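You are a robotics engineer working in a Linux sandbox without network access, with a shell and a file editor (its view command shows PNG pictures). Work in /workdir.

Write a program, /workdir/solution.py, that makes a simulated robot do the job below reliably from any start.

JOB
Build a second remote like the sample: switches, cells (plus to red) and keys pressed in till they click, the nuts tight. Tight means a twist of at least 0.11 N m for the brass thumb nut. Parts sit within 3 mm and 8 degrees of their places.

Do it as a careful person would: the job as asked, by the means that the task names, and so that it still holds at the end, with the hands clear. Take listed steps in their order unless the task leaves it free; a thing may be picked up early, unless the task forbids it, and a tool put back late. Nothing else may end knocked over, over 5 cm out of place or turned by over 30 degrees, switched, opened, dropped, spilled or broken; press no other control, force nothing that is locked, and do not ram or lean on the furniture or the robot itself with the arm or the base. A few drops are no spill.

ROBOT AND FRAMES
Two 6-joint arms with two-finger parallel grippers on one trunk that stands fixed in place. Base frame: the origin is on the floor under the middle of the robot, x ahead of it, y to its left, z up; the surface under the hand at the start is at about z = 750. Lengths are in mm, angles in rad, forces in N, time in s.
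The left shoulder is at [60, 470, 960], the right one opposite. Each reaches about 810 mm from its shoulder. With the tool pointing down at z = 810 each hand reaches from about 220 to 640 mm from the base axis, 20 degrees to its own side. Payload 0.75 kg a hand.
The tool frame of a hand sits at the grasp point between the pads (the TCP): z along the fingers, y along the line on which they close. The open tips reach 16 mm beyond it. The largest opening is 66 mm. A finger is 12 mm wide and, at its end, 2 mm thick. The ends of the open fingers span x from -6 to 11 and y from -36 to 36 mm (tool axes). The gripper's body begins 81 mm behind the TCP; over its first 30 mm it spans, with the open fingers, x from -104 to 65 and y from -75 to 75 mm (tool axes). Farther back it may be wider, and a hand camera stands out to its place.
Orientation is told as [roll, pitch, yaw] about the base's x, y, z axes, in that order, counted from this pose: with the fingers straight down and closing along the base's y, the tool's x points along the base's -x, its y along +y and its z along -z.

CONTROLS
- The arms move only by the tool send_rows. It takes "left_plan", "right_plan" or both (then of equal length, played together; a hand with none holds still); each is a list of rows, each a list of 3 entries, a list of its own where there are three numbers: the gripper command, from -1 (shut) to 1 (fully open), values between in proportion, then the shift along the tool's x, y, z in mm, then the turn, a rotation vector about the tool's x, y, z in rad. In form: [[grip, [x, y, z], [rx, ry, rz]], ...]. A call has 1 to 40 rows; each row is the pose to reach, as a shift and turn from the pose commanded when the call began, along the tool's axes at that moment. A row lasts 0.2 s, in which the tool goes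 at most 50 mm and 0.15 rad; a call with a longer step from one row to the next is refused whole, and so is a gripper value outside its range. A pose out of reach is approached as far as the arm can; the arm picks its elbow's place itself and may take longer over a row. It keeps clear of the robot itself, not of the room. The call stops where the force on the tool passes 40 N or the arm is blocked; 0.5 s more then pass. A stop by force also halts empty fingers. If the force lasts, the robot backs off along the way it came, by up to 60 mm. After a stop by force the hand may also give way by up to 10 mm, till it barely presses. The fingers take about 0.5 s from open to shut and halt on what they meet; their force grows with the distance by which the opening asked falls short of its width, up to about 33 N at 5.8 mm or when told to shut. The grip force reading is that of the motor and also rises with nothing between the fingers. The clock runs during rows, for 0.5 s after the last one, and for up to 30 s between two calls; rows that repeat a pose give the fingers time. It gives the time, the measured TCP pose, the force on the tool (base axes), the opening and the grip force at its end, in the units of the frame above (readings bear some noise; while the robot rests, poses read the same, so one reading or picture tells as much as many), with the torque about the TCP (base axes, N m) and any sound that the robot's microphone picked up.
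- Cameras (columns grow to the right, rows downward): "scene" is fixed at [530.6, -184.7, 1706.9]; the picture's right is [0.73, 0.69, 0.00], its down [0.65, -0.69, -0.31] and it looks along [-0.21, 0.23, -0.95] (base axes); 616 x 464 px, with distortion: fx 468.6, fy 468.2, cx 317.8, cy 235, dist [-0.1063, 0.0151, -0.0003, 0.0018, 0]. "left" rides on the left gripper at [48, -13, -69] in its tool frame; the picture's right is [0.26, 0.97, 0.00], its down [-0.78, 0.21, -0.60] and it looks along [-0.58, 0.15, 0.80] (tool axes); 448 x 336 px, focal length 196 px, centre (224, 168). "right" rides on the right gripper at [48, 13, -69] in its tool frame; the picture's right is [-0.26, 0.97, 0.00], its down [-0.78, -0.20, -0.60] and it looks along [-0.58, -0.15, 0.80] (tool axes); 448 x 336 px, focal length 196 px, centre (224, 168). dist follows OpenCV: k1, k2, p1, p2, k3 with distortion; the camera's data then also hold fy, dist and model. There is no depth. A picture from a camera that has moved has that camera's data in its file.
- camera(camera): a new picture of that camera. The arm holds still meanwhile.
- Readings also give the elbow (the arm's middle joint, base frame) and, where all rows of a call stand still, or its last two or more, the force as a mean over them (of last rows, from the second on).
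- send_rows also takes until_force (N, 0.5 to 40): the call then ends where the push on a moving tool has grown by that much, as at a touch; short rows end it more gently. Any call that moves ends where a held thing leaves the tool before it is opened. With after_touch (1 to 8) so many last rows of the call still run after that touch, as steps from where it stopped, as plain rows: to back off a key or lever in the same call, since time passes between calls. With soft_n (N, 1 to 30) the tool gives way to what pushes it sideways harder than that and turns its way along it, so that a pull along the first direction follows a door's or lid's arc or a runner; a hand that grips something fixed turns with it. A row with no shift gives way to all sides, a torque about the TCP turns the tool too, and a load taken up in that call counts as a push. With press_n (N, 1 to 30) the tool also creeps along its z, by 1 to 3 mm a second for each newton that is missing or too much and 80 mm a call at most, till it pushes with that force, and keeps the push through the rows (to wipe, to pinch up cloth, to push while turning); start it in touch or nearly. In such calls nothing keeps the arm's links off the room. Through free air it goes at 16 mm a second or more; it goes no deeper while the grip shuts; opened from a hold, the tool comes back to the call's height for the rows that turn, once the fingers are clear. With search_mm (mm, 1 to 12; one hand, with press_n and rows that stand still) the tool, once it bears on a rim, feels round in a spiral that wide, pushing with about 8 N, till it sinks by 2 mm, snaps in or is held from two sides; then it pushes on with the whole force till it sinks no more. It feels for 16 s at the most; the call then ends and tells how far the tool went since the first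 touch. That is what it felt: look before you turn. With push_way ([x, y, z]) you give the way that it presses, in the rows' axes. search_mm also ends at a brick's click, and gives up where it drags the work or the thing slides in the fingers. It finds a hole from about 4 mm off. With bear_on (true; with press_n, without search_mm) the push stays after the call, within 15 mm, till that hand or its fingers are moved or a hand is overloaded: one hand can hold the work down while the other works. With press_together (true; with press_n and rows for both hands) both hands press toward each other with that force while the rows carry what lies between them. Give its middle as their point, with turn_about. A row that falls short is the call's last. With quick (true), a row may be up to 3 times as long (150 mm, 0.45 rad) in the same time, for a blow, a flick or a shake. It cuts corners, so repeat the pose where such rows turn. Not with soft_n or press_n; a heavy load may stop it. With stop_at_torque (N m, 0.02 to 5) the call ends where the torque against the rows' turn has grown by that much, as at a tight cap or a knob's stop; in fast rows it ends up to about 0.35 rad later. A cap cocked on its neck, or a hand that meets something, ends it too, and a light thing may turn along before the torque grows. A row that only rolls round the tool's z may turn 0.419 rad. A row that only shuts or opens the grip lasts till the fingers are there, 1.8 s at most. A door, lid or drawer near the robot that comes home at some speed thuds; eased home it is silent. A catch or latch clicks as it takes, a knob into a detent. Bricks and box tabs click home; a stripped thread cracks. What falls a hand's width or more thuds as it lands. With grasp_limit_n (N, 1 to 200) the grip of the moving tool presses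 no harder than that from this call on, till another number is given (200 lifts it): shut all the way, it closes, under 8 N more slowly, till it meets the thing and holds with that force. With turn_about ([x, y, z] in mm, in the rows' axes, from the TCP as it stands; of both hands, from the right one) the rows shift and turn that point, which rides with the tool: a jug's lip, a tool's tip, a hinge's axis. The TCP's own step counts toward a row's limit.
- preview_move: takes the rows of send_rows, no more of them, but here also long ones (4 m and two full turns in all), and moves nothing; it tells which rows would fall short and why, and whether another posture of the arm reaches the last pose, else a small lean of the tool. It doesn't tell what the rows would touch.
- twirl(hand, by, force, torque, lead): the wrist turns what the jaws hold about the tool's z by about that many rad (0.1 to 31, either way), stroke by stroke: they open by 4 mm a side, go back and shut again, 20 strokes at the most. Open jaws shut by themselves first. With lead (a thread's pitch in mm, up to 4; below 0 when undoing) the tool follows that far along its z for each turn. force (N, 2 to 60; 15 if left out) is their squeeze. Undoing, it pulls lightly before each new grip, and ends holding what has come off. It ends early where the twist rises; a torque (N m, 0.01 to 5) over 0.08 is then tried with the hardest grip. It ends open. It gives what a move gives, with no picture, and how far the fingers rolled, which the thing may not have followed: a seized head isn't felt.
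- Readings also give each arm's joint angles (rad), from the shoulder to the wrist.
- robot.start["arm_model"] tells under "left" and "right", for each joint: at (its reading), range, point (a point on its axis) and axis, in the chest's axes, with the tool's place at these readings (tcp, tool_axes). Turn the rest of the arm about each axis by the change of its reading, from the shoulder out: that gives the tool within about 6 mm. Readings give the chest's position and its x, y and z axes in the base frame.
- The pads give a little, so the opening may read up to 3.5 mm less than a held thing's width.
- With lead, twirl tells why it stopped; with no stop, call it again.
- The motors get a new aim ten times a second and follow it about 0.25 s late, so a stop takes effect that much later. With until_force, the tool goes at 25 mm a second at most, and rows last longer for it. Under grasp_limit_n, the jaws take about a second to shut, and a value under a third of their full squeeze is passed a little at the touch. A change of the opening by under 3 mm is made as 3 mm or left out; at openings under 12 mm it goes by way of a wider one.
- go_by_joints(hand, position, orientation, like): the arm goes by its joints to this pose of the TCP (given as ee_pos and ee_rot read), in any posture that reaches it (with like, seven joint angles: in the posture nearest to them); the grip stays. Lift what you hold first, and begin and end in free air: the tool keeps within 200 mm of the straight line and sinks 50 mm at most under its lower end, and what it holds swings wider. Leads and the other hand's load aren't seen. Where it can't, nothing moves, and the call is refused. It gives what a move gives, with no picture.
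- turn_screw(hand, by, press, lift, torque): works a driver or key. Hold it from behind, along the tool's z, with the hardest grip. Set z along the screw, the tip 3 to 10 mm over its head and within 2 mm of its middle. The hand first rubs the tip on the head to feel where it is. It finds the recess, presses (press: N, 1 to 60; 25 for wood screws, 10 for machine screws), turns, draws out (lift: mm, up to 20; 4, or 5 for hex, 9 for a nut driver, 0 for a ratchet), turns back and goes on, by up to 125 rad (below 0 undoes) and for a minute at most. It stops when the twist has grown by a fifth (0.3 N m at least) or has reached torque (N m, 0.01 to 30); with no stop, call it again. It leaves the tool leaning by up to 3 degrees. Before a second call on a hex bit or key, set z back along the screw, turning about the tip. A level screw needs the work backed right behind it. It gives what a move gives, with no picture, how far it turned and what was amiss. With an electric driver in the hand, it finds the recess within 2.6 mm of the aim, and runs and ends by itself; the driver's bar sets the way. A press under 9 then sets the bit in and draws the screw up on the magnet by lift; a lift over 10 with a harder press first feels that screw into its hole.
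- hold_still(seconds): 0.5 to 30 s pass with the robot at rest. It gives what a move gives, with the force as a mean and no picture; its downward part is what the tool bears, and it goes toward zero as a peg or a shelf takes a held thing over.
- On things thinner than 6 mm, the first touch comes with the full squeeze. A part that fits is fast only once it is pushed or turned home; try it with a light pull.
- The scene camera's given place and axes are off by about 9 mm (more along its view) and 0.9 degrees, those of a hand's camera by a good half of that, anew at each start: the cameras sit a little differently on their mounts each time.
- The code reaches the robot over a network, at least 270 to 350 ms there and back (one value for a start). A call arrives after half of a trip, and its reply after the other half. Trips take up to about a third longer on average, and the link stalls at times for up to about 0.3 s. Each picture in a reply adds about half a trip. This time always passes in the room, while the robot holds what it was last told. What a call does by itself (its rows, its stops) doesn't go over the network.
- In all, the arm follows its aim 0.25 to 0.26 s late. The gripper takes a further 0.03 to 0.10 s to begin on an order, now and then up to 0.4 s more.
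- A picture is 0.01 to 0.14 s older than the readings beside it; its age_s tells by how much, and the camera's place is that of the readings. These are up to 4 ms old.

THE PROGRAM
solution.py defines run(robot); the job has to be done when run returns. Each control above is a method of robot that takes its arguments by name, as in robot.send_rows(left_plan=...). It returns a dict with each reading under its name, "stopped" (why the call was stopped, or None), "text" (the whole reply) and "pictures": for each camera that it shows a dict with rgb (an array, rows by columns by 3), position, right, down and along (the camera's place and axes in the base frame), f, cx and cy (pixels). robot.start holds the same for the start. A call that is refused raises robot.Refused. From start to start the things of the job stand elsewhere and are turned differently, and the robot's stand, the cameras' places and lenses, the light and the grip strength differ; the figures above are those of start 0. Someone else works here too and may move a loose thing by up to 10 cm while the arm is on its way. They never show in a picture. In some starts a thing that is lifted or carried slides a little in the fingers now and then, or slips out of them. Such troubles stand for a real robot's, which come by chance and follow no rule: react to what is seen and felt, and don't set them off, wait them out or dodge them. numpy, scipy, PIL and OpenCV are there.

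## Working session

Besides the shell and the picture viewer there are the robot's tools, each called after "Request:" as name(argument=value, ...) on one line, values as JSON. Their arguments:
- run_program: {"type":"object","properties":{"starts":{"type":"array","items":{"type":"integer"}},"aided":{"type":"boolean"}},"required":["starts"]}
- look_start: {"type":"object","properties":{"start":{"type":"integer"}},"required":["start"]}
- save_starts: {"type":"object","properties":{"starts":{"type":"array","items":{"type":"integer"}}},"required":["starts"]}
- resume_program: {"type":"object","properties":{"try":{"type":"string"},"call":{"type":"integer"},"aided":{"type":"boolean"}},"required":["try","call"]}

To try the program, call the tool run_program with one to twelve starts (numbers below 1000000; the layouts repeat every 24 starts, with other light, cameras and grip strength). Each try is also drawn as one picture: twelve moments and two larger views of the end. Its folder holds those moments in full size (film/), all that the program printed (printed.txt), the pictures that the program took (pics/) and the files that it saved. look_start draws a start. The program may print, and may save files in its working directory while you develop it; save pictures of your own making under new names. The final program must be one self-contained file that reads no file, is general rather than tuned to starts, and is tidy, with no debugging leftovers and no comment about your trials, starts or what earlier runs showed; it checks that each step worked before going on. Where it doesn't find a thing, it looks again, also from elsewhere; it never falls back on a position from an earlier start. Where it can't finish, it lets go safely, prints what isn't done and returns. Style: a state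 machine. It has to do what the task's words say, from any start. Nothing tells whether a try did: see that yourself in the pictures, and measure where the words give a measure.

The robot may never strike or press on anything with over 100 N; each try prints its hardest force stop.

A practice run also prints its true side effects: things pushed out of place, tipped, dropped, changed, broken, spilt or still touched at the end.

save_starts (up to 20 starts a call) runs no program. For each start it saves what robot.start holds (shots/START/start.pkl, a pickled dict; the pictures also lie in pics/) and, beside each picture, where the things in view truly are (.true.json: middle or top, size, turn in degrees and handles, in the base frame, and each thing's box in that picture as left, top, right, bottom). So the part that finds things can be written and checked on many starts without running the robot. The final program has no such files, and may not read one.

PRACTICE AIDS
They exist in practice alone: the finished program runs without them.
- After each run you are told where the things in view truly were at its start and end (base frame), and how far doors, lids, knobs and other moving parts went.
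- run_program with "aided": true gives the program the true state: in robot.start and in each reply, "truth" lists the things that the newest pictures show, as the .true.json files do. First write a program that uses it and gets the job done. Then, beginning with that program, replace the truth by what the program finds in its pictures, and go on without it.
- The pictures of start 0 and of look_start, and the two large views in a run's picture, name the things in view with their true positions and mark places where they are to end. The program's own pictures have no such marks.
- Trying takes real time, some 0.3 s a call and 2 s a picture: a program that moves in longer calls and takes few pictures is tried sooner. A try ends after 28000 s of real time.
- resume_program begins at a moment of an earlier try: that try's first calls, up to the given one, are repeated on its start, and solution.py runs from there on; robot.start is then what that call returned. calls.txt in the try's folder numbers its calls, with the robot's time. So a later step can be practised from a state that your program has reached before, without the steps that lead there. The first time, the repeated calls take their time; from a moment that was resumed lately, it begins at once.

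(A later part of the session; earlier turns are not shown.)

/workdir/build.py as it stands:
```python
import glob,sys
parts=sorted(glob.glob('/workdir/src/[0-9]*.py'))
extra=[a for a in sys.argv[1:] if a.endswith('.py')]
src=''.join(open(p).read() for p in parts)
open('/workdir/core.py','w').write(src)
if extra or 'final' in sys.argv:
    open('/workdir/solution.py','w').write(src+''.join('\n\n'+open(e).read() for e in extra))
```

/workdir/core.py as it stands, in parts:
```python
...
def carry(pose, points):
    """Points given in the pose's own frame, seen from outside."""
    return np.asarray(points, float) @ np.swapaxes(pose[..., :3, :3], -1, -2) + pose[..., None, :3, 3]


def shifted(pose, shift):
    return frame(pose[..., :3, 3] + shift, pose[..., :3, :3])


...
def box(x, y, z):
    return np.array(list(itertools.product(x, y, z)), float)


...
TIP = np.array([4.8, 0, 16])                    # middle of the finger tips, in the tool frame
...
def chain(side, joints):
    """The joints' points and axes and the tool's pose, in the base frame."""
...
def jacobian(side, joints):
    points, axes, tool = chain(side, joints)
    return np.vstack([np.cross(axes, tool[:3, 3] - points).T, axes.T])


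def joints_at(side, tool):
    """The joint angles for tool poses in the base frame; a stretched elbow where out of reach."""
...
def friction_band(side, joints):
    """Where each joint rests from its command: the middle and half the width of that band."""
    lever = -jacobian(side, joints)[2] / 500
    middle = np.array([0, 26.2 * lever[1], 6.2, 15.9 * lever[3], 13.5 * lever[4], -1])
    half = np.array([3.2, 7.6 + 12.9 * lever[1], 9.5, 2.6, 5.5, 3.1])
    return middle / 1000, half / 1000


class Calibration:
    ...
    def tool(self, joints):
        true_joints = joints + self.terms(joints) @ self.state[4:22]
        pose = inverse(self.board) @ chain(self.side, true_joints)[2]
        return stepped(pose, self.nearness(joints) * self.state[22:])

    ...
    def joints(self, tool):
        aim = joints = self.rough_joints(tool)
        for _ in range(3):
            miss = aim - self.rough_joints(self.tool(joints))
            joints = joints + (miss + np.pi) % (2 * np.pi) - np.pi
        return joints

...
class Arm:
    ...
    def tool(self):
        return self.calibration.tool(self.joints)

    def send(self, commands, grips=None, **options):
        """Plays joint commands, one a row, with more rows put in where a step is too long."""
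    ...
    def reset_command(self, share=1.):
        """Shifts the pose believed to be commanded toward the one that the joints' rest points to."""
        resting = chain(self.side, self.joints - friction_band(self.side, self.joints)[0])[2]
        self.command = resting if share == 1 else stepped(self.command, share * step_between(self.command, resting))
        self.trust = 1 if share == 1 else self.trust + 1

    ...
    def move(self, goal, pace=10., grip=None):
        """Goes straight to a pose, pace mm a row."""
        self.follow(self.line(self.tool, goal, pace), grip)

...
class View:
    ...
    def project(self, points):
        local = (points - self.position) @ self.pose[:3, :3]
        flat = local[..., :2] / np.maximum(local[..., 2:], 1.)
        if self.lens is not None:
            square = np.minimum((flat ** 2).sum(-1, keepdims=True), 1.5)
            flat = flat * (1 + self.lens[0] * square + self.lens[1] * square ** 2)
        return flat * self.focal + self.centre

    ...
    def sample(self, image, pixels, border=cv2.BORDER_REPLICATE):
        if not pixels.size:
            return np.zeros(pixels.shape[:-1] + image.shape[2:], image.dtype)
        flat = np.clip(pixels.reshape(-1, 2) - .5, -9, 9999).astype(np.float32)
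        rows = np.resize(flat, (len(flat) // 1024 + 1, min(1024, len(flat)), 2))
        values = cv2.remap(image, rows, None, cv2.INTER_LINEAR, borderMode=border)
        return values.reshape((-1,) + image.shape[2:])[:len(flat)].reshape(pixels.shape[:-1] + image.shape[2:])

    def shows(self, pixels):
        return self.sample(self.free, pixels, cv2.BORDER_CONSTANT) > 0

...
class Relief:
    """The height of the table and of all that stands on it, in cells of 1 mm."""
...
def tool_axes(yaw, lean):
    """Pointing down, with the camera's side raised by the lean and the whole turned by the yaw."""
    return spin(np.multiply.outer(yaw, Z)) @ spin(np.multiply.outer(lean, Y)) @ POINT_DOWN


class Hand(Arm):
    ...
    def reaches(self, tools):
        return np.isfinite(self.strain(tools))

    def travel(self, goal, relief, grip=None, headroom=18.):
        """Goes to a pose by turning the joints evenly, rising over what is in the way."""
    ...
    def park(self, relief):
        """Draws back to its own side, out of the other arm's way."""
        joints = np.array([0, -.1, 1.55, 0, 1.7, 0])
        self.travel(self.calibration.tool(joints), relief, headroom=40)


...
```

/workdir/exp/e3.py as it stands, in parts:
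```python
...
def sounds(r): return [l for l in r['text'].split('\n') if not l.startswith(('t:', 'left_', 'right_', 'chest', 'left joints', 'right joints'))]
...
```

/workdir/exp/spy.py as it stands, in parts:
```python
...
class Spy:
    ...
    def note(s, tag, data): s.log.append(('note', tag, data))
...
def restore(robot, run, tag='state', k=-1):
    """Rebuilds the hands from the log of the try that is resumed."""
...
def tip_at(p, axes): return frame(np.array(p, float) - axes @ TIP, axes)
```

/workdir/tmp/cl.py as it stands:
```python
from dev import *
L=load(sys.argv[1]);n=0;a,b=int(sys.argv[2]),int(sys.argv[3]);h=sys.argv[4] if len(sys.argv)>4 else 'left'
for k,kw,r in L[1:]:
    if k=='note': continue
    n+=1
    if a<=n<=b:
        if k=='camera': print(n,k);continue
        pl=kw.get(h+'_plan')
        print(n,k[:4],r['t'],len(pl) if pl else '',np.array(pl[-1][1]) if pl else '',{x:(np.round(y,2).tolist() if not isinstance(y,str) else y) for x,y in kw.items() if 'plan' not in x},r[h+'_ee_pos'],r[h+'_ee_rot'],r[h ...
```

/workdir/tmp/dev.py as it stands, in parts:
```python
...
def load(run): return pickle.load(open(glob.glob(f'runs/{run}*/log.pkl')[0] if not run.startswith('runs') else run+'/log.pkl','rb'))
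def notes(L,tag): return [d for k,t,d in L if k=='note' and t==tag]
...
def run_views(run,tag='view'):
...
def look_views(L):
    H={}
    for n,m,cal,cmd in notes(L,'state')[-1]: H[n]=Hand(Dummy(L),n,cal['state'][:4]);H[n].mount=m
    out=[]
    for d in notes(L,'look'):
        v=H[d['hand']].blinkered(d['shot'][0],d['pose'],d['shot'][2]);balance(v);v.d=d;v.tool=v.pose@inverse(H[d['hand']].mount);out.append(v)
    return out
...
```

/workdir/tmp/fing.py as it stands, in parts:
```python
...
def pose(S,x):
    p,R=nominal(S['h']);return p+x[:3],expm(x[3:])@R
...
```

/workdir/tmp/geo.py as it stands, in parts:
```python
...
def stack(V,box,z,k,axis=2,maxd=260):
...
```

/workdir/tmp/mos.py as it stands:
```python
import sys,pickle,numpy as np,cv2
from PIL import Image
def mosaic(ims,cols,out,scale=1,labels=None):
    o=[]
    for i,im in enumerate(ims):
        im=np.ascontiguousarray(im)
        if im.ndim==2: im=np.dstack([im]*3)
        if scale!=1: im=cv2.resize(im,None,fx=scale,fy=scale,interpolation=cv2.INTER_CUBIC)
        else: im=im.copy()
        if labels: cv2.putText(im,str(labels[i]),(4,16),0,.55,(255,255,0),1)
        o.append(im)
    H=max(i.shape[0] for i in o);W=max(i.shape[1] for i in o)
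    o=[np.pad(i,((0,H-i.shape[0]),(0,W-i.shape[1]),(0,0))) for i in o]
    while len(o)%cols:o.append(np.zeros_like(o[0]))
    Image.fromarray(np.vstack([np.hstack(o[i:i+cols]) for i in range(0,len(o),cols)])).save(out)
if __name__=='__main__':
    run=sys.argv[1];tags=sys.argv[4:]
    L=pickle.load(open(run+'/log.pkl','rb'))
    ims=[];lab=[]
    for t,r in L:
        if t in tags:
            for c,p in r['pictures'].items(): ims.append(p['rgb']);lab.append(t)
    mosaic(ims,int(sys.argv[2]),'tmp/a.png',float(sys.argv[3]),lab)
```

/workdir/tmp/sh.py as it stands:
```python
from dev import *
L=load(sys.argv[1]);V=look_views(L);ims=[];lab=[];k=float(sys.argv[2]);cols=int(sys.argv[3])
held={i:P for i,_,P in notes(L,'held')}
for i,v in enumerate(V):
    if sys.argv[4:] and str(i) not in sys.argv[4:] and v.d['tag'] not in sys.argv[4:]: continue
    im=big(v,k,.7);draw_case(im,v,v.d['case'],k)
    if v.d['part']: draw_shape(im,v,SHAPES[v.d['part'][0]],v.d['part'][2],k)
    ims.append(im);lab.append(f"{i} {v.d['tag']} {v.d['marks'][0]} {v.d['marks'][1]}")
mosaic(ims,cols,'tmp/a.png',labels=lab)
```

```bash
cd /workdir; export OMP_NUM_THREADS=1; python3 - <<'E'
import sys;sys.path.insert(0,'tmp')
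from dev import *
np.set_printoptions(precision=1)
L=load('012');J=notes(L,'j');q0=J[0][1];m0=J[0][2]
for tag,q,m,F,T,tq in J:
    if tag in('touch','pre'): q0=q;m0=m;print(m)
    print(tag,1000*(q-q0),1000*(m-m0),F,carry(T,[TIP])[0])
E
```

```text
tri [0. 0. 0. 0. 0. 0.] [0. 0. 0. 0. 0. 0.] [-0.3  0.3 -1.6] [-68.3 201.6  29.7]
tri [1.  3.5 2.  1.  1.3 1. ] [-0.8  0.5 -0.7  6.2  0.7 -1.9] [ 0.1  0.1 -0.7] [-68.5 201.1  29.7]
tri [2.  7.  4.  2.  2.6 2. ] [ 0.   1.3 -1.5  6.2  0.6 -0.1] [ 0.4 -0.3  0.9] [-68.4 200.8  29.6]
tri [ 3.  10.5  6.   3.   3.9  3. ] [ 0.   1.2  2.1  6.3 -3.  -0.2] [ 1.6 -0.1  1.6] [-69.2 201.2  29. ]
tri [ 4.  14.   8.   4.   5.2  4. ] [ 3.3  1.2  4.   5.5 -1.2  4.6] [1.7 0.  0.5] [-70.6 201.   28.7]
tri [ 5.  17.5 10.   5.   6.5  5. ] [ 3.8  4.7  7.9 14.3  1.2 -3.2] [-0.3  0.1  1.6] [-73.8 201.3  27.1]
tri [ 6.  21.  12.   6.   7.8  6. ] [ 3.9  4.6  9.2 12.9  0.3  3.1] [1.1 0.8 2. ] [-74.1 201.6  26.9]
tri [ 7.  24.5 14.   7.   9.1  7. ] [4.8 8.3 9.3 9.2 1.  8.1] [0.3 0.4 1.4] [-74.8 202.1  26. ]
tri [ 8.  28.  16.   8.  10.4  8. ] [ 6.  11.8 11.  14.9  2.1  4.5] [1.1 0.2 1.4] [-76.7 202.   24.8]
tri [ 9.  31.5 18.   9.  11.7  9. ] [ 9.2 12.9 14.7  9.9  2.1 14.8] [ 0.5 -0.5  1.9] [-78.5 202.7  23.9]
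tri [10. 35. 20. 10. 13. 10.] [10.4 17.5 16.6 19.7  4.   7.9] [1.3 0.3 1.2] [-81.1 202.3  22.4]
tri [ 9.  31.5 18.   9.  11.7  9. ] [10.  17.9 18.6 17.5  5.7  9.3] [-1.2  0.3  1.3] [-82.1 203.2  22. ]
tri [ 8.  28.  16.   8.  10.4  8. ] [ 7.3 19.  17.5 18.8  7.5  3.7] [-2.   0.8  1.1] [-82.  203.7  21.9]
tri [ 7.  24.5 14.   7.   9.1  7. ] [ 8.  19.3 16.2 12.5  5.8  8.6] [-1.1  0.6  0.8] [-80.9 203.9  22. ]
tri [ 6.  21.  12.   6.   7.8  6. ] [ 7.3 18.9 15.7 14.2  8.5  9.5] [-1.7  1.1 -0.7] [-81.1 204.   22.2]
tri [ 5.  17.5 10.   5.   6.5  5. ] [ 6.8 19.3 14.2 11.4  4.7  6.2] [-0.2  0.4 -1.9] [-79.6 203.7  22.3]
tri [ 4.  14.   8.   4.   5.2  4. ] [ 8.3 18.6 15.1  8.3 -1.3  8.3] [-0.7 -0.7 -1.6] [-78.7 203.3  22.3]
tri [ 3.  10.5  6.   3.   3.9  3. ] [ 7.  18.3 14.9 10.6 -2.6  5. ] [-0.9  0.5 -2.5] [-78.3 203.1  22.4]
tri [2.  7.  4.  2.  2.6 2. ] [ 3.9 17.9  8.9 10.1 -0.5  0.4] [-0.9 -0.3 -2.4] [-75.7 202.8  23.5]
tri [1.  3.5 2.  1.  1.3 1. ] [ -0.9  12.8   8.1  13.6  -1.1 -10.4] [ 0.8  0.5 -2.7] [-74.1 202.9  25. ]
tri [0. 0. 0. 0. 0. 0.] [-1.2 12.8  5.6  9.8 -3.1 -5.4] [-0.1  0.4 -2.9] [-72.4 202.7  25.4]
tri [-1.  -3.5 -2.  -1.  -1.3 -1. ] [-1.   9.4  4.4  5.7 -3.1 -3.8] [ 0.  -1.1 -2. ] [-71.2 202.6  26.5]
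tri [-2.  -7.  -4.  -2.  -2.6 -2. ] [ -4.    6.6   2.5   8.9  -5.8 -11.4] [-0.4  0.3 -3.6] [-69.2 202.1  27.5]
tri [ -3.  -10.5  -6.   -3.   -3.9  -3. ] [-4.2  1.8 -1.   0.9 -6.5 -5. ] [ 0.1  0.3 -3.4] [-66.4 201.8  29.4]
tri [ -4.  -14.   -8.   -4.   -5.2  -4. ] [-4.5 -0.6 -1.2  3.4 -7.9 -9.2] [-0.1 -1.  -2.3] [-65.8 201.3  30.1]
tri [ -5.  -17.5 -10.   -5.   -6.5  -5. ] [-4.3 -4.1 -4.3  3.3 -5.8 -8.9] [-1.2  0.1 -2.9] [-64.4 200.6  31.6]
tri [ -6.  -21.  -12.   -6.   -7.8  -6. ] [ -4.8 -10.5  -4.9  -2.   -9.6  -7.9] [ 0.3 -1.  -2.1] [-62.1 200.3  33.5]
tri [ -7.  -24.5 -14.   -7.   -9.1  -7. ] [-10.7 -13.7  -6.    0.8  -9.2 -18. ] [-1.1  0.6 -2.6] [-60.7 201.   34.6]
tri [ -8.  -28.  -16.   -8.  -10.4  -8. ] [-11.7 -16.   -8.5  -3.6  -9.   -6.3] [-0.4  0.8 -1.9] [-59.1 201.1  35.7]
tri [ -9.  -31.5 -18.   -9.  -11.7  -9. ] [-11.2 -17.9 -13.    1.9 -10.5 -19.1] [-1.7 -0.4 -3. ] [-57.  199.2  37. ]
tri [-10. -35. -20. -10. -13. -10.] [-11.2 -26.3 -13.   -5.8 -13.4 -12.6] [ 0.2 -0.1 -3.1] [-54.7 199.1  39.4]
tri [ -9.  -31.5 -18.   -9.  -11.7  -9. ] [-11.  -25.7 -13.5  -6.5 -18.8 -11.7] [ 0.5 -0.5 -1.8] [-53.6 198.6  39.4]
tri [ -8.  -28.  -16.   -8.  -10.4  -8. ] [-10.6 -25.2 -14.4   0.5 -14.7 -17.1] [-0.4 -0.4 -1.6] [-54.5 198.   39.4]
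tri [ -7.  -24.5 -14.   -7.   -9.1  -7. ] [-10.6 -25.5 -14.5   0.5 -14.3 -17.1] [ 2.5 -0.1 -0.9] [-54.5 198.   39.5]
tri [ -6.  -21.  -12.   -6.   -7.8  -6. ] [ -9.5 -25.5 -13.5  -0.4 -15.5  -7.2] [1.  0.8 0. ] [-54.8 197.9  39.3]
tri [ -5.  -17.5 -10.   -5.   -6.5  -5. ] [ -9.8 -26.  -13.    1.2  -9.1  -9.8] [ 0.7 -0.7  0.8] [-56.2 198.4  39.3]
tri [ -4.  -14.   -8.   -4.   -5.2  -4. ] [ -9.3 -25.6  -9.9   0.4 -11.3  -8.8] [ 1.  -0.4  0.7] [-57.1 198.9  38.6]
tri [ -3.  -10.5  -6.   -3.   -3.9  -3. ] [ -8.3 -25.3  -9.5   0.1  -9.9  -5.6] [ 1.3 -0.5  2.4] [-57.7 198.9  38.4]
tri [-2.  -7.  -4.  -2.  -2.6 -2. ] [ -8.4 -22.2  -6.8   6.2  -6.3  -8.9] [0.5 0.6 1.1] [-60.3 199.3  37. ]
tri [-1.  -3.5 -2.  -1.  -1.3 -1. ] [ -5.3 -20.6  -4.9   6.   -5.3  -5.8] [ 1.9 -0.3  1.4] [-61.9 199.2  36.2]
tri [0. 0. 0. 0. 0. 0.] [  0.1 -16.7  -3.9   0.1  -3.2   7.3] [0.2 0.  1. ] [-63.6 199.2  35. ]
tri [1.  3.5 2.  1.  1.3 1. ] [  0.5 -12.7  -3.9   1.9  -3.1   4.2] [ 1.4 -0.2  2. ] [-64.4 199.2  33.9]
tri [2.  7.  4.  2.  2.6 2. ] [ 0.8 -7.1  0.3  8.3 -1.3  1.1] [-0.8  0.   0.7] [-67.7 199.9  31.6]
tri [ 3.  10.5  6.   3.   3.9  3. ] [ 0.1 -5.4  2.8  9.3 -4.6 -1.5] [ 0.9 -1.4  1.9] [-68.3 200.3  30.7]
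tri [ 4.  14.   8.   4.   5.2  4. ] [ 1.  -2.5  4.6  6.3 -3.9  2.9] [1.  1.5 1.7] [-69.6 201.1  29.6]
tri [ 5.  17.5 10.   5.   6.5  5. ] [ 2.5  2.6  4.7 16.5  0.2 -5.1] [-0.3  0.   1.8] [-71.9 200.4  28.2]
tri [ 6.  21.  12.   6.   7.8  6. ] [ 4.2  3.6  6.6 11.2 -0.  -0.1] [0.5 0.3 1.7] [-72.7 201.1  27.6]
tri [ 7.  24.5 14.   7.   9.1  7. ] [ 7.5  7.1 11.2 12.3 -0.6  4.2] [0.5 0.1 0.8] [-75.5 201.3  26. ]
tri [ 8.  28.  16.   8.  10.4  8. ] [ 7.4 11.8 11.1 16.4  3.8  0.7] [ 0.  -0.9  0.1] [-77.3 201.7  24.8]
hold [ 8.  28.  16.   8.  10.4  8. ] [ 7.9 11.3 13.  16.5  2.3  1.1] [0.5 0.3 1.1] [-77.8 201.8  24.6]
hold [ 8.  28.  16.   8.  10.4  8. ] [ 8.8 12.2 13.5 14.2  2.8  3.9] [-0.   0.4  1.1] [-78.2 202.   24.3]
hold [ 8.  28.  16.   8.  10.4  8. ] [ 7.5 13.7 13.5 18.   5.7 -2.5] [-0.1  0.5  0.8] [-79.1 202.3  23.9]
same [ 8.  28.  16.   8.  10.4  8. ] [ 8.2 13.4 14.  16.5  6.  -0.6] [0.1 0.6 1.2] [-79.3 202.5  23.9]
same [ 8.  28.  16.   8.  10.4  8. ] [ 8.3 13.6 14.4 16.5  5.5 -0.5] [-0.5  0.6  1.4] [-79.4 202.5  23.8]
same [ 8.  28.  16.   8.  10.4  8. ] [ 8.5 13.7 14.8 16.5  4.9 -0.3] [-0.6  0.8  1.1] [-79.5 202.4  23.7]
same [ 8.  28.  16.   8.  10.4  8. ] [ 8.3 13.4 15.3 16.5  4.8 -0.5] [-0.6  0.3  0.8] [-79.6 202.5  23.7]
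same [ 8.  28.  16.   8.  10.4  8. ] [ 8.  14.2 14.7 17.3  5.5 -1.5] [-0.6  0.4  1. ] [-79.6 202.6  23.6]
same [ 8.  28.  16.   8.  10.4  8. ] [ 9.3 15.1 15.  17.4  4.2 -0.3] [-0.3  0.4  1. ] [-79.8 202.2  23.3]
same [ 8.  28.  16.   8.  10.4  8. ] [ 9.5 15.2 15.4 17.5  3.7 -0.1] [-0.5  0.2  1.1] [-79.9 202.2  23.2]
same [ 8.  28.  16.   8.  10.4  8. ] [ 9.6 15.  15.7 17.5  3.6  0. ] [-0.3  0.6  0.7] [-80.  202.2  23.2]
[ 0.5  0.2  2.4  0.   0.5 -1.1]
touch [0. 0. 0. 0. 0. 0.] [0. 0. 0. 0. 0. 0.] [-3.6  1.9  7.3] [-66.8 198.1   0.2]
('F', 2) [0.  2.1 1.3 0.  0.  0. ] [-1.3  0.1 -0.1  2.9 -1.7 -1.8] [-3.3  1.7 10.7] [-66.4 198.    0.1]
('F', 4) [0.  4.1 2.6 0.  0.1 0. ] [-1.4  0.6 -0.4  2.9 -2.  -2. ] [-4.8  1.5 11.2] [-66.3 198.    0. ]
('F', 6) [0.  6.2 3.9 0.  0.1 0. ] [-1.8  1.  -1.1  3.8 -0.7 -3.2] [-4.3  1.1 11.9] [-66.3 198.    0. ]
('F', 9) [0.  9.3 5.8 0.  0.1 0. ] [-0.5  1.3 -1.8 -0.1  0.4  1.6] [-4.7 -0.  15.1] [-66.3 198.    0.1]
('F', 12) [ 0.  12.4  7.7  0.1  0.2  0. ] [ 0.4  1.3 -1.8 -0.1  0.4  2.5] [-2.8 -0.1 18.9] [-66.4 197.8   0.1]
('F', 16) [ 0.  16.5 10.3  0.1  0.2  0. ] [ 3.8  1.1 -1.5 -9.8  0.2 14.4] [-0.7 -0.9 21. ] [-66.4 197.9   0.1]
('F', 20) [ 0.  20.6 12.8  0.1  0.3  0. ] [ 2.5  0.8 -0.8 -5.9 -1.   9.7] [-0.7 -0.5 23.9] [-66.4 197.9   0.1]
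('F', 12) [ 0.  12.4  7.7  0.1  0.2  0. ] [ 2.5  0.8 -0.8 -5.9 -1.   9.7] [-0.8 -1.7 19.4] [-66.4 197.9   0.1]
('F', 6) [0.  6.2 3.9 0.  0.1 0. ] [ 2.5  0.4 -0.8 -5.9 -0.6  9.7] [-3.   0.2 16.3] [-66.4 197.9   0.2]
('F', 0) [0. 0. 0. 0. 0. 0.] [ 0.8  0.5 -1.6 -0.2  1.1  3. ] [-3.6  0.6  8.8] [-66.5 197.8   0.3]
('F', -6) [ 0.  -6.2 -3.9 -0.  -0.1 -0. ] [ 1.4  0.6 -3.2 -6.9  0.7  9.5] [-2.6  1.3  1.6] [-65.5 197.9   0.5]
('F', -12) [  0.  -12.4  -7.7  -0.1  -0.2  -0. ] [  1.9   0.9  -6.5 -12.7  -1.7  15.2] [-1.4  0.9 -0.2] [-63.5 197.4   0.9]
[ 0.7  0.4  2.2 -0.4  0.9 -0.5]
touch [0. 0. 0. 0. 0. 0.] [0. 0. 0. 0. 0. 0.] [-7.5  3.5 18.5] [-69.3 198.8   3.5]
('F', 2) [ 0.   1.9  0.7  0.7 -1.9 -0. ] [ 0.6  1.4 -1.2 -0.4  1.9  1.8] [-8.8  3.9 22.5] [-69.3 198.8   3.4]
('F', 4) [ 0.   3.9  1.4  1.5 -3.7 -0. ] [ 1.8  2.1 -1.6 -2.2  3.1  5.8] [-10.3   4.7  25.3] [-69.3 198.8   3.4]
('F', 6) [ 0.   5.8  2.1  2.2 -5.6 -0. ] [ 2.2  2.9 -2.1 -3.3  3.5  7.8] [-10.    3.4  27. ] [-69.2 198.8   3.3]
('F', 9) [ 0.   8.7  3.1  3.4 -8.3 -0. ] [ 3.8  3.4 -1.9 -6.   4.1 11.1] [-8.9  4.5 28. ] [-69.1 198.8   3.4]
('F', 12) [  0.   11.6   4.2   4.5 -11.1  -0. ] [  6.1   3.5  -0.9 -10.2   3.7  16.9] [-8.2  2.5 29.8] [-69.1 198.8   3.4]
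('F', 16) [  0.   15.5   5.6   6.  -14.8  -0. ] [ 4.6  3.3 -0.9 -8.5  2.4  9.1] [-8.3  4.5 35.8] [-69.  198.8   3.3]
[ 0.5  0.2  2.4  0.   0.5 -1.1]
pre [0. 0. 0. 0. 0. 0.] [0. 0. 0. 0. 0. 0.] [-0.2  0.   1.1] [-69.9 201.    0.3]
press [0. 0. 0. 0. 0. 0.] [ 2.1  0.6 -1.9 -4.7 -5.6  6.3] [-5.4  4.2 14.7] [-68.2 200.    0.4]
hold [0. 0. 0. 0. 0. 0.] [ 1.1  0.2 -1.  -3.9  1.7  3.6] [ 0.6  0.4 -1.9] [-69.8 201.    0.5]
('up', 0) [0. 0. 0. 0. 0. 0.] [ 1.5 -0.1 -1.2 -3.9  2.2  3.9] [ 0.5  0.  -1.6] [-69.8 200.9   0.6]
('up', 3) [ -0.  -10.6  -0.9  -0.6  11.4   0.7] [ 1.9 -4.8 -2.2 -5.2 13.7  5.6] [ 2.5 -0.8 -3.1] [-70.7 201.4   2. ]
('up', 6) [ -0.  -21.1  -1.9  -1.1  22.9   1.3] [  1.7 -11.6  -1.3  -6.4  18.7   6.5] [ 1.2 -1.2 -2.1] [-70.8 201.6   3.7]
('up', 9) [ -0.  -31.5  -3.   -1.6  34.5   1.9] [  2.4 -26.8  -2.   -6.1  35.4   7.1] [ 1.2 -0.5 -3.7] [-71.2 201.6   7.9]
('up', 12) [ -0.  -41.8  -4.2  -2.1  46.    2.5] [  2.9 -35.8  -1.8  -8.3  46.9   9.5] [ 1.   0.  -2.6] [-71.9 202.1  10.3]
('up', 15) [ -0.  -52.1  -5.6  -2.6  57.6   3. ] [  3.  -48.   -1.9 -10.4  57.4  12.7] [ 0.6  0.1 -3. ] [-71.8 202.3  13.6]
('up', 18) [  0.  -62.3  -7.   -3.1  69.3   3.6] [  4.  -57.5  -3.5 -10.7  70.7  13.1] [-0.2 -0.6 -2.7] [-72.2 202.2  16.4]
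('up', 21) [  0.  -72.3  -8.6  -3.5  80.9   4.1] [  4.  -70.   -4.2 -11.1  84.   15.5] [-0.2 -0.2 -3.4] [-72.4 202.4  19.9]
('up', 24) [  0.  -82.3 -10.3  -3.9  92.6   4.6] [  4.1 -74.5  -5.4  -9.7  93.7  13.5] [-1.2  0.7 -3.7] [-73.1 202.6  21.3]
('up', 27) [  0.  -92.2 -12.2  -4.4 104.3   5.1] [  4.8 -91.   -4.7  -8.6 106.7  12.4] [-0.7  0.3 -3.1] [-73.5 202.4  25.6]
('up', 30) [   0.  -102.   -14.1   -4.7  116.1    5.6] [  4.3 -92.3 -11.4 -10.4 117.5  13.5] [-1.4  0.7 -3. ] [-72.4 202.3  27.1]
('up', 33) [   0.  -111.7  -16.2   -5.1  127.8    6. ] [   4.5 -104.9  -11.5  -10.7  130.1   14.1] [-1.3 -0.9 -3.8] [-72.9 202.5  30.5]
```

```bash
cd /workdir
cat > exp/e6m.py <<'E'
KK = np.array([43, 265, 227, 100, 100, 30.])
def force_step(h, F):
    J = jacobian(h.side, h.joints); Jt = J[:3] + np.cross(J[3:].T, chain(h.side, h.joints)[2][:3, :3] @ TIP).T
    return Jt.T @ np.array(F, float) / 1000 / KK
def main(robot):
    hands, L = restore(robot, '007_start24')
    h = hands[0]; h.reset_command(); h.grip = 0
    def rec(tag): print(tag, carry(h.tool, [TIP])[0], h.force, h.opening, sounds(h.reply), [(t['centre'], t['tilt']) for t in h.reply['truth'] if 'switch' in t['name'] and t['centre'][2] > 772])
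    rec('start'); q0 = joints_at(1, h.command)
    for F in (4, 8, 12, 16, 20, 24, 28, 31, 34, 10, 0):
        try: h.send([q0 + force_step(h, -F * Z)] * 3)
        except Setback as e: print(e); break
        rec(F)
        if h.force[2] > 33: break
    h.send([q0] * 2); h.reset_command(); rec('rest')
    T = h.tool
    h.move(shifted(T, 4 * Z), 2); rec('up4')
    h.move(shifted(T, 12 * Z), 2); rec('up12')
    robot.camera(camera='left'); robot.camera(camera='scene')
E
python3 build.py exp/spy.py exp/e3.py exp/e6m.py
```

```text
(no output)
```

Request:
resume_program(try="011_start24", call=110, aided=true)

```text
start 24: the program ran to its end; ended at 260 s after 16 calls; force stops 0; side effects: rm switch6 is still touched; picture: runs/013_start24/film.png
truly, at the start (base frame, mm): clear key plate middle [434.0, -70.0, 770.0], turned -90.0 degrees; key switch middle [286.0, 24.0, 764.0], turned 84.0 degrees; key switch middle [255.0, 68.0, 755.0], turned 164.0 degrees; key switch middle [472.0, 275.0, 764.0], turned 28.0 degrees; key switch middle [350.0, 320.0, 764.0], turned -63.0 degrees; key switch middle [473.0, 160.0, 764.0], turned -38.0 degrees; key switch middle [450.0, 343.0, 764.0], turned -15.0 degrees; key switch middle [253.0, 259.0, 759.0], turned 174.0 degrees; key switch middle [407.0, 272.0, 764.0], turned 160.0 degrees; orange cell middle [439.0, -215.0, 766.0], turned -90.0 degrees; orange cell middle [391.0, -215.0, 766.0], turned -90.0 degrees; brass thumb nut middle [361.0, -282.0, 760.0], turned -1.0 degrees; brass thumb nut middle [472.0, -267.0, 766.0], turned -160.0 degrees; blue rocker key middle [279.0, -30.0, 768.0], turned 1.0 degrees; red rocker key middle [279.0, -181.0, 768.0], turned -55.0 degrees; green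 rocker key middle [291.0, -262.0, 768.0], turned 156.0 degrees
truly, at the end (base frame, mm): clear key plate middle [434.0, -70.0, 770.0], turned -90.0 degrees; key switch middle [286.0, 24.0, 764.0], turned 84.0 degrees; key switch middle [255.0, 68.0, 755.0], turned 164.0 degrees; key switch middle [472.0, 275.0, 764.0], turned 29.0 degrees; key switch middle [350.0, 320.0, 764.0], turned -64.0 degrees; key switch middle [473.0, 161.0, 764.0], turned -38.0 degrees; key switch middle [450.0, 343.0, 764.0], turned -15.0 degrees; key switch middle [376.0, 206.0, 783.0], turned 90.0 degrees; key switch middle [407.0, 272.0, 764.0], turned 160.0 degrees; orange cell middle [439.0, -215.0, 766.0], turned -90.0 degrees; orange cell middle [391.0, -215.0, 766.0], turned -90.0 degrees; brass thumb nut middle [361.0, -282.0, 760.0], turned -1.0 degrees; brass thumb nut middle [472.0, -267.0, 766.0], turned -160.0 degrees; blue rocker key middle [279.0, -30.0, 768.0], turned 1.0 degrees; red rocker key middle [279.0, -181.0, 768.0], turned -55.0 degrees; green rocker key middle [291.0, -262.0, 768.0], turned 156.0 degrees
start [ 8.56 51.73 19.99] [ 0.77 -0.56  5.35] 26.7 [] [([381.0, 201.0, 779.0], 2)]
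4 [ 8.24 52.03 18.99] [ 1.34 -1.48 13.13] 26.7 ['heard: snap'] [([381.0, 201.0, 778.0], 2)]
8 [ 8.36 52.02 18.89] [ 0.65 -2.   16.52] 26.7 [] [([381.0, 201.0, 778.0], 2)]
12 [ 8.26 52.12 18.89] [ 3.66 -3.57 18.29] 26.7 [] [([381.0, 201.0, 778.0], 2)]
16 [ 8.26 52.22 18.79] [ 2.87 -2.78 22.6 ] 26.7 [] [([381.0, 201.0, 778.0], 2)]
20 [ 8.28 52.28 18.67] [ 3.37 -4.11 26.69] 26.7 [] [([381.0, 201.0, 778.0], 2)]
24 [ 8.11 52.26 18.18] [ 3.65 -4.39 27.05] 26.7 [] [([381.0, 201.0, 778.0], 1)]
28 [ 8.   52.36 18.17] [ 3.95 -3.82 27.77] 26.7 [] [([381.0, 201.0, 778.0], 1)]
31 [ 7.81 52.59 17.89] [ 4.33 -3.79 29.16] 26.7 [] [([380.0, 201.0, 778.0], 1)]
34 [ 7.66 52.88 17.49] [ 6.04 -5.2  31.18] 26.7 [] [([380.0, 202.0, 778.0], 1)]
10 [ 6.85 53.41 17.48] [ 0.97 -1.13 13.02] 26.7 [] [([379.0, 202.0, 778.0], 1)]
0 [ 6.53 53.97 17.71] [-0.97  0.11  4.35] 26.7 [] [([379.0, 203.0, 778.0], 1)]
rest [ 6.53 53.97 17.61] [-1.03 -0.31  3.8 ] 26.7 [] [([379.0, 203.0, 778.0], 1)]
up4 [ 6.39 54.36 18.54] [ 1.7 -1.8 -0.8] 26.7 [] [([379.0, 203.0, 779.0], 1)]
up12 [ 3.56 56.61 23.02] [ 0.3 -1.2 -3.2] 26.7 [] [([376.0, 206.0, 783.0], 1)]
```

```bash
cd /workdir
export OMP_NUM_THREADS=1; python3 - <<'E'
import sys;sys.path.insert(0,'tmp')
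from dev import *
for run in('011','010','013'):
  try: L=load(run)
  except Exception as e: continue
  n=0
  for k,kw,r in L[1:]:
    if k=='note':continue
    n+=1
    if 'heard' in r['text']: print(run,n,k,[l for l in r['text'].split('\n') if 'heard' in l],r.get('heard'))
E
cat > exp/e7m.py <<'E'
def main(robot):
    hands, L = restore(robot, '007_start24')
    rs = np.random.default_rng(3); R = Relief([box((-150, 150), (-460, 460), [62])])
    for h in hands:
        n = 0
        while n < (11 if h.side > 0 else 6):
            T = tip_at([rs.uniform(-110, 130), rs.uniform(-150, 200) if h.side > 0 else rs.uniform(-400, 0), 100], tool_axes(rs.uniform(-3, 3), rs.normal(0, .2)))
            if not h.reaches(T): continue
            n += 1; h.travel(T, R, 20)
            c0 = c = joints_at(h.side, h.command); robot.note('j', (h.name, n, c, h.joints.copy()))
            size = np.array([3, 16, 8, 4, 7, 4]) / 1000
            for k in range(24):
                c = c0 + .7 * (c - c0) + rs.normal(0, 1, 6) * size
                h.send([c] * 2); robot.note('j', (h.name, n, c, h.joints.copy()))
            h.send([c0] * 2)
        h.park(R)
E
python3 build.py exp/spy.py exp/e3.py exp/e7m.py
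```

```text
013 1 send_rows ['heard: snap'] snap
```

Request:
resume_program(try="007_start24", call=87)

```text
start 24: the program ran to its end; ended at 811 s after 448 calls; force stops 0; side effects: none; picture: runs/014_start24/film.png
truly, at the start (base frame, mm): clear key plate middle [434.0, -70.0, 770.0], turned -90.0 degrees; key switch middle [286.0, 24.0, 764.0], turned 84.0 degrees; key switch middle [255.0, 68.0, 755.0], turned 164.0 degrees; key switch middle [472.0, 275.0, 764.0], turned 28.0 degrees; key switch middle [350.0, 320.0, 764.0], turned -63.0 degrees; key switch middle [473.0, 160.0, 764.0], turned -38.0 degrees; key switch middle [450.0, 343.0, 764.0], turned -15.0 degrees; key switch middle [253.0, 259.0, 759.0], turned 174.0 degrees; key switch middle [407.0, 272.0, 764.0], turned 160.0 degrees; orange cell middle [439.0, -215.0, 766.0], turned -90.0 degrees; orange cell middle [391.0, -215.0, 766.0], turned -90.0 degrees; brass thumb nut middle [361.0, -282.0, 760.0], turned -1.0 degrees; brass thumb nut middle [472.0, -267.0, 766.0], turned -160.0 degrees; blue rocker key middle [279.0, -30.0, 768.0], turned 1.0 degrees; red rocker key middle [279.0, -181.0, 768.0], turned -55.0 degrees; green rocker key middle [291.0, -262.0, 768.0], turned 156.0 degrees
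truly, at the end (base frame, mm): clear key plate middle [434.0, -70.0, 770.0], turned -90.0 degrees; key switch middle [286.0, 24.0, 764.0], turned 84.0 degrees; key switch middle [255.0, 68.0, 755.0], turned 164.0 degrees; key switch middle [472.0, 275.0, 764.0], turned 28.0 degrees; key switch middle [350.0, 320.0, 764.0], turned -63.0 degrees; key switch middle [473.0, 160.0, 764.0], turned -38.0 degrees; key switch middle [450.0, 343.0, 764.0], turned -15.0 degrees; key switch middle [253.0, 259.0, 759.0], turned 174.0 degrees; key switch middle [407.0, 272.0, 764.0], turned 160.0 degrees; orange cell middle [439.0, -215.0, 766.0], turned -90.0 degrees; orange cell middle [391.0, -215.0, 766.0], turned -90.0 degrees; brass thumb nut middle [361.0, -282.0, 760.0], turned -1.0 degrees; brass thumb nut middle [472.0, -267.0, 766.0], turned -160.0 degrees; blue rocker key middle [279.0, -30.0, 768.0], turned 1.0 degrees; red rocker key middle [279.0, -181.0, 768.0], turned -55.0 degrees; green rocker key middle [291.0, -262.0, 768.0], turned 156.0 degrees
```

```bash
cd /workdir; export OMP_NUM_THREADS=1; cat > tmp/fr2.py <<'E'
from dev import *
from scipy.optimize import least_squares
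L=load('014');J=notes(L,'j');rows=[]
for a,b in zip(J,J[1:]):
    if a[:2]==b[:2]:
        s=1 if a[0]=='left' else -1
        rows.append((s,a[1],b[2],a[3],b[3],-jacobian(s,b[3])[2]/500,friction_band(s,b[3])[0]))
S,N,C,Q0,Q1,LV,MID=[np.array(x) for x in zip(*rows)]
G=(S>0)*20+N;gs=np.unique(G);gi=np.searchsorted(gs,G)
for j in range(6):
    e0=1000*(C[:,j]+MID[:,j]-Q0[:,j]);d=1000*(Q1[:,j]-Q0[:,j])
    def model(p):
        e=e0+p[4:][gi];h=p[0]+p[1]*np.abs(LV[:,j])
        return p[3]*np.sign(e)*np.maximum(np.abs(e)-h,0)+p[2]*np.clip(e,-h,h)
    r=least_squares(lambda p:np.r_[model(p)-d,.03*p[4:],.01*p[1]],np.r_[[2,10,5,2,4,2][j],0,.1,1,np.zeros(len(gs))],loss='soft_l1')
    print(j,'half %.1f + %.1f L  creep %.2f gain %.2f  rms %.2f'%(*r.x[:4],np.std(model(r.x)-d)),'L',np.percentile(np.abs(LV[:,j]),[5,95]),'off',r.x[4:].round(1))
    if j in(1,2,4):
        e=e0+r.x[4:][gi];o=np.argsort(e);print('  ',[ '%.0f:%.1f'%(e[k].mean(),d[k].mean()) for k in np.array_split(o,16)])
E
python3 tmp/fr2.py
```

```text
0 half 3.3 + -0.0 L  creep 0.15 gain 0.96  rms 1.00 L [0. 0.] off [-2.1  0.3  2.8  1.   1.5  2.2  0.5  0.4 -0.2  0.9 -1.3 -0.  -1.7  0.2  1.  -1.5 -1.8]
1 half 6.1 + 15.1 L  creep 0.03 gain 1.04  rms 1.46 L [0.62 1.13] off [-0.4  1.1  1.2 -1.2 -0.6 -2.6  1.6  2.3  1.   0.8  1.3 -1.9  0.3  0.4  4.   1.1 -1.5]
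   ['-39:-20.1', '-23:-4.1', '-17:-1.1', '-14:-0.5', '-11:-0.3', '-8:-0.2', '-5:-0.2', '-1:0.2', '3:-0.1', '6:-0.1', '9:-0.1', '12:0.2', '15:0.3', '18:1.8', '25:5.2', '37:18.2']
2 half 13.1 + -12.5 L  creep 0.15 gain 0.87  rms 2.66 L [0.48 0.63] off [-1.2  1.  -1.9 -0.2  5.3  6.2  4.  -1.8 -1.  -3.6 -0.2 -1.4 -3.4 -2.3 -5.5 -4.  -2.3]
   ['-18:-11.2', '-11:-4.8', '-9:-3.5', '-7:-1.3', '-5:-1.1', '-4:-0.6', '-2:-0.3', '-1:-0.4', '0:-0.3', '2:0.6', '4:1.1', '6:0.7', '8:3.3', '10:3.9', '13:5.3', '18:11.4']
3 half 3.6 + -4.3 L  creep 0.40 gain 1.07  rms 2.41 L [0.   0.11] off [ 2.   1.6  1.3  0.5 -0.  -0.7  1.1 -2.   2.4 -2.4 -2.7  1.   1.3  1.6 -2.2 -0.3  3.5]
4 half 6.6 + -16.9 L  creep 0.54 gain 0.90  rms 3.18 L [0.  0.1] off [ 2.5 -0.6  2.1 -0.  -4.5 -4.5 -1.3  1.9  2.6  1.9  0.9  0.4  1.9  4.9  4.4  4.8  1. ]
   ['-16:-12.5', '-11:-7.8', '-8:-6.3', '-6:-3.2', '-4:-2.7', '-3:-1.4', '-1:-1.6', '-0:-0.3', '1:1.3', '3:1.9', '4:2.3', '5:2.6', '7:4.0', '9:5.5', '12:9.5', '16:11.7']
5 half 3.5 + -0.0 L  creep 0.38 gain 0.85  rms 2.79 L [0. 0.] off [-3.5  2.4  1.6  0.6  2.4  2.  -0.2  1.1 -1.7  4.2  0.3  0.  -1.6 -1.1  2.2 -3.  -5.1]
```

```bash
cd /workdir; export OMP_NUM_THREADS=1; cat >> tmp/fr2.py <<'E'
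print()
H=np.array([3.3,0,6.5,3,5,3.5])+np.outer(LV[:,1],[0,15.1,0,0,0,0])+[0,6.1,0,0,0,0];CR=np.array([.15,.03,.15,.4,.5,.4])
E0=1000*(C+MID-Q0);D=1000*(Q1-Q0)
def mod(e): return np.sign(e)*np.maximum(np.abs(e)-H,0)+CR*np.clip(e,-H,H)
off=np.zeros((len(gs),6))
for it in range(60):
    R=D-mod(E0+off[gi]);off+=np.array([R[gi==k].mean(0) for k in range(len(gs))])
print(R.std(0));print(np.corrcoef(R.T))
T=np.array([jacobian(s,q)@r/1000 for s,q,r in zip(S,Q1,R)]);hd=-S*Q1[:,0]
rad=T[:,0]*np.cos(hd)+T[:,1]*np.sin(hd);tan=-T[:,0]*np.sin(hd)+T[:,1]*np.cos(hd)
print('tcp',rad.std(),tan.std(),T[:,2].std(),1000*T[:,3:].std(0))
for j in(2,4):
    X_=np.c_[mod(E0+off[gi]),E0+off[gi]];w=np.linalg.lstsq(X_,R[:,j],rcond=None)[0];print(j,w,(R[:,j]-X_@w).std())
print('lag1',[np.corrcoef(R[1:,j],R[:-1,j])[0,1].round(2) for j in range(6)])
E
python3 tmp/fr2.py | tail -12
```

```text
[1.01 1.48 2.72 2.4  3.2  2.81]
[[ 1.    0.11 -0.15 -0.49  0.11  0.47]
 [ 0.11  1.   -0.43 -0.04  0.3   0.05]
 [-0.15 -0.43  1.    0.11 -0.62 -0.17]
 [-0.49 -0.04  0.11  1.   -0.06 -0.61]
 [ 0.11  0.3  -0.62 -0.06  1.    0.08]
 [ 0.47  0.05 -0.17 -0.61  0.08  1.  ]]
tcp 0.6531873167874278 0.41490950499951623 0.7745089144217526 [2.44 2.52 2.11]
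2 [ 0.27 -0.07 -0.19 -0.1  -0.08  0.11 -0.1   0.05  0.06  0.07  0.08 -0.07] 2.560393560333234
4 [-0.25  0.05 -0.08 -0.04 -0.3  -0.06  0.11 -0.06  0.02  0.02  0.19  0.06] 3.0588474483312056
lag1 [np.float64(0.01), np.float64(-0.13), np.float64(0.02), np.float64(-0.03), np.float64(-0.09), np.float64(0.05)]
```

```bash
cd /workdir; export OMP_NUM_THREADS=1
cat > tmp/o1.py <<'E'
from dev import *
def ortho(views,z=7):
    g=np.stack(np.meshgrid(np.arange(-190,191.),np.arange(-480,481.),[z],indexing='ij'),-1)[:,:,0]
    st=[]
    for v in views:
        p=v.project(g);ok=v.shows(p)&(np.linalg.norm(g-v.position,axis=-1)<290)&((g-v.position)@v.pose[:3,2]>30)
        st.append(np.where(ok[...,None],v.sample(v.rgb/v.white,p),np.nan))
    st=np.array(st,np.float32);return np.nanmedian(st,0),np.isfinite(st[...,0]).sum(0)
ims=[]
import warnings;warnings.simplefilter('ignore')
for run in('007_start24','007_start27'):
    V,T,m=run_views(run);t=time.time();o,n=ortho(V);print(time.time()-t,len(V))
    ims.append((np.clip(np.nan_to_num(o)*.8,0,1)**.6*255).astype(np.uint8))
cv2.imwrite('tmp/a.png',cv2.resize(np.vstack(ims),None,fx=1.5,fy=1.5)[...,::-1])
E
python3 tmp/o1.py
```

```text
2.5805928707122803 29
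2.335784435272217 29
```

View /workdir/tmp/a.png

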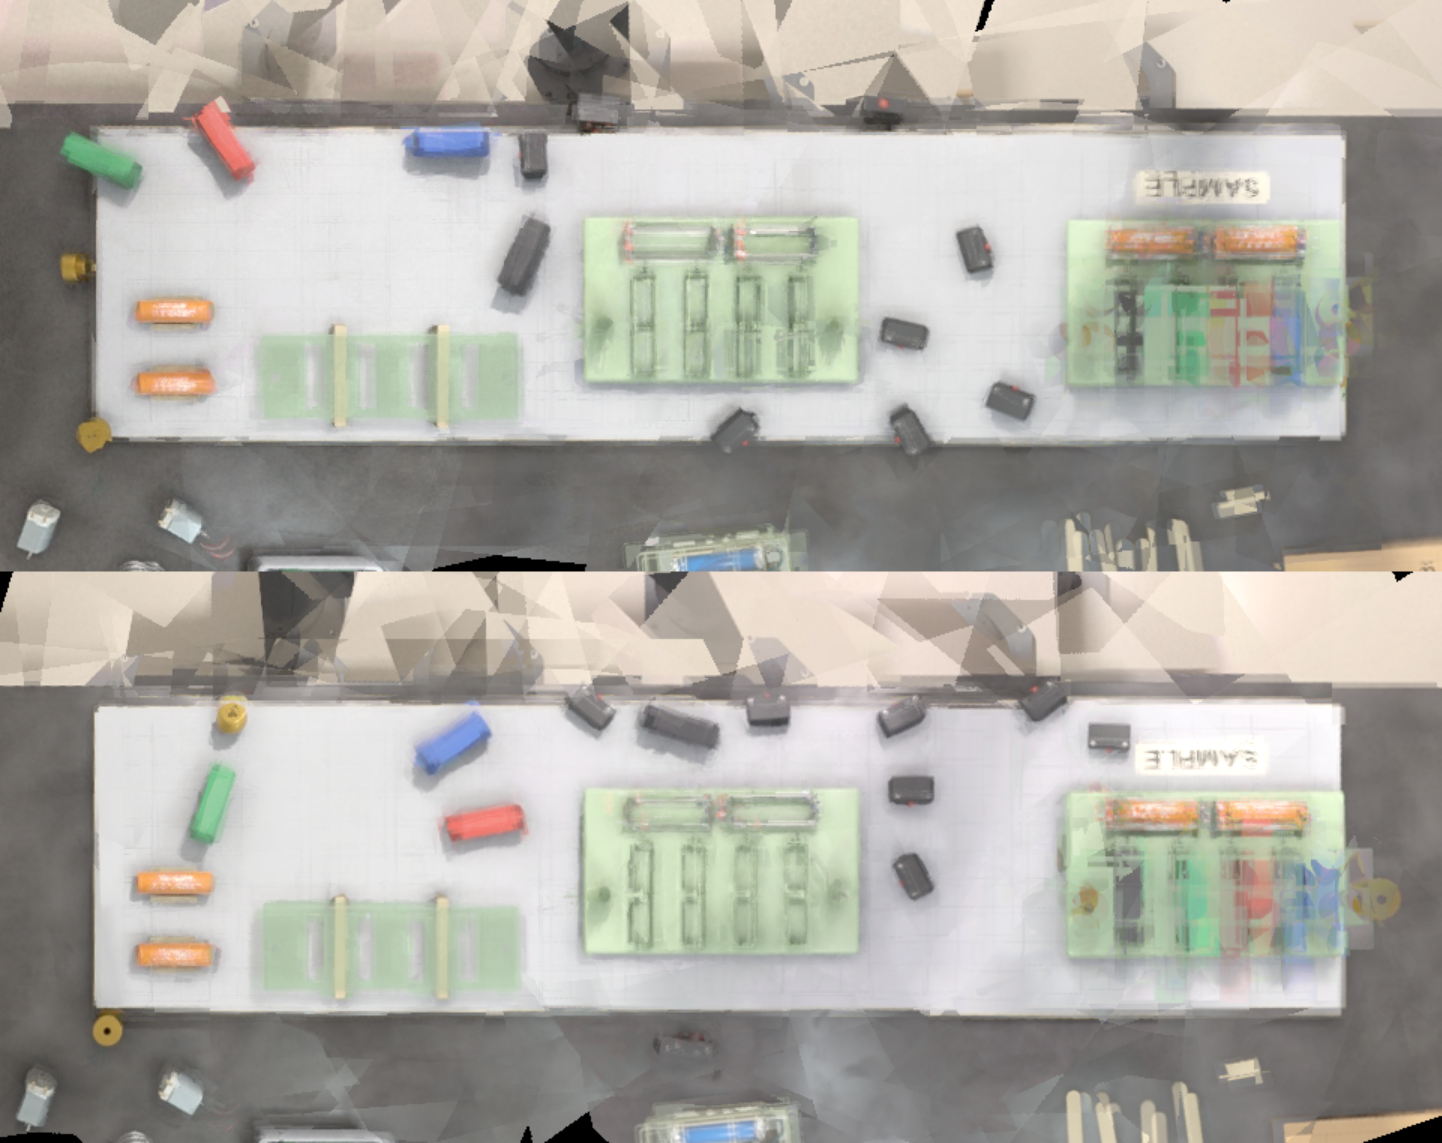

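```bash
cd /workdir; export OMP_NUM_THREADS=1; python3 tmp/cl.py 011 37 47 | cut -c1-200; python3 - <<'E'
import sys;sys.path.insert(0,'tmp')
from dev import *
L=load('011');V=look_views(L)
for i,v in enumerate(V[7:14]): print(i+7,v.d['tag'],v.d['n'],carry(v.tool,[TIP])[0],v.tool[:3,0],v.tool[:3,1],v.tool[:3,2])
print([ (t['name'],t['centre'],t.get('size')) for t in L[0][2]['truth']][:3])
E
python3 tmp/sh.py 011 1.3 2 10 11; ls runs/011_start24/film
```

```text
37 send 265.4 30 [ 7.82  3.96 26.29] {} [414.5, 269.3, 795.7] [-0.028, 0.433, -0.234] [0.7, -0.2, -1.0] 36.8  
38 camera
39 send 267.9 6 [-6.49  0.03 12.82] {} [415.3, 269.5, 781.2] [-0.031, 0.426, -0.215] [0.4, 0.4, -0.7] 36.8  
40 send 269.9 6 [-2.49  0.08  5.62] {} [417.0, 267.9, 779.3] [-0.031, 0.419, -0.224] [0.4, 0.8, 4.4] 36.7  
41 send 271.5 4 [0.03 0.18 1.04] {} [416.9, 268.5, 778.3] [-0.033, 0.419, -0.218] [0.8, 0.8, 5.4] 36.7  
42 send 273.1 4 [0.07 0.06 0.84] {} [416.8, 268.6, 778.2] [-0.03, 0.419, -0.217] [1.6, -0.3, 4.8] 36.7  
43 send 274.9 4 [-0.  0.  0.] {} [417.0, 268.4, 777.9] [-0.028, 0.417, -0.213] [1.7, 0.8, 2.4] 26.7  
44 send 277.2 7 [  9.79  -1.08 -25.94] {} [417.7, 268.3, 801.0] [-0.025, 0.417, -0.211] [1.7, -0.6, -1.1] 26.7  
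45 send 283.4 26 [108.4 -19.6  57.7] {} [295.1, 272.9, 795.7] [0.012, -0.775, 1.185] [1.2, 0.0, -0.7] 26.7  
46 camera
47 send 285.7 5 [ 5.88 -1.04  6.88] {} [295.6, 273.4, 785.6] [0.012, -0.773, 1.185] [0.1, -0.1, -0.3] 26.7  
7 after 32 [ 1.65 56.44 20.8 ] [0.   1.   0.07] [ 1.    0.   -0.03] [-0.03  0.07 -1.  ]
8 inspect 34 [ 30.28 100.03  44.8 ] [0.17 0.95 0.25] [ 0.98 -0.18  0.01] [ 0.05  0.24 -0.97]
9 inspect 36 [ 36.23 123.75  46.2 ] [ 0.55  0.68 -0.49] [ 0.78 -0.63  0.  ] [-0.31 -0.38 -0.87]
10 hover 38 [ 30.86 122.54  24.66] [-0.88  0.21  0.42] [0.23 0.97 0.  ] [-0.41  0.1  -0.91]
11 put 46 [-71.75 128.08  24.68] [-0.27 -0.65 -0.71] [-0.93  0.38 -0.  ] [ 0.27  0.66 -0.7 ]
12 inspect 52 [-75.36 127.65  47.5 ] [-0.06 -0.88 -0.48] [-1.    0.06  0.01] [ 0.03  0.48 -0.88]
13 inspect 54 [-67.63 134.59  49.04] [-0.94 -0.24 -0.25] [-0.25  0.97  0.  ] [ 0.24  0.06 -0.97]
[('clear key plate', [434.0, -70.0, 770.0], [172.0, 56.0, 5.0]), ('key switch', [286.0, 24.0, 764.0], [10.0, 28.0, 18.0]), ('key switch', [255.0, 68.0, 755.0], [10.0, 28.0, 18.0])]
00_187s.png
01_201s.png
02_212s.png
03_224s.png
04_237s.png
05_252s.png
06_268s.png
07_283s.png
08_301s.png
09_317s.png
10_335s.png
11_342s.png
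```

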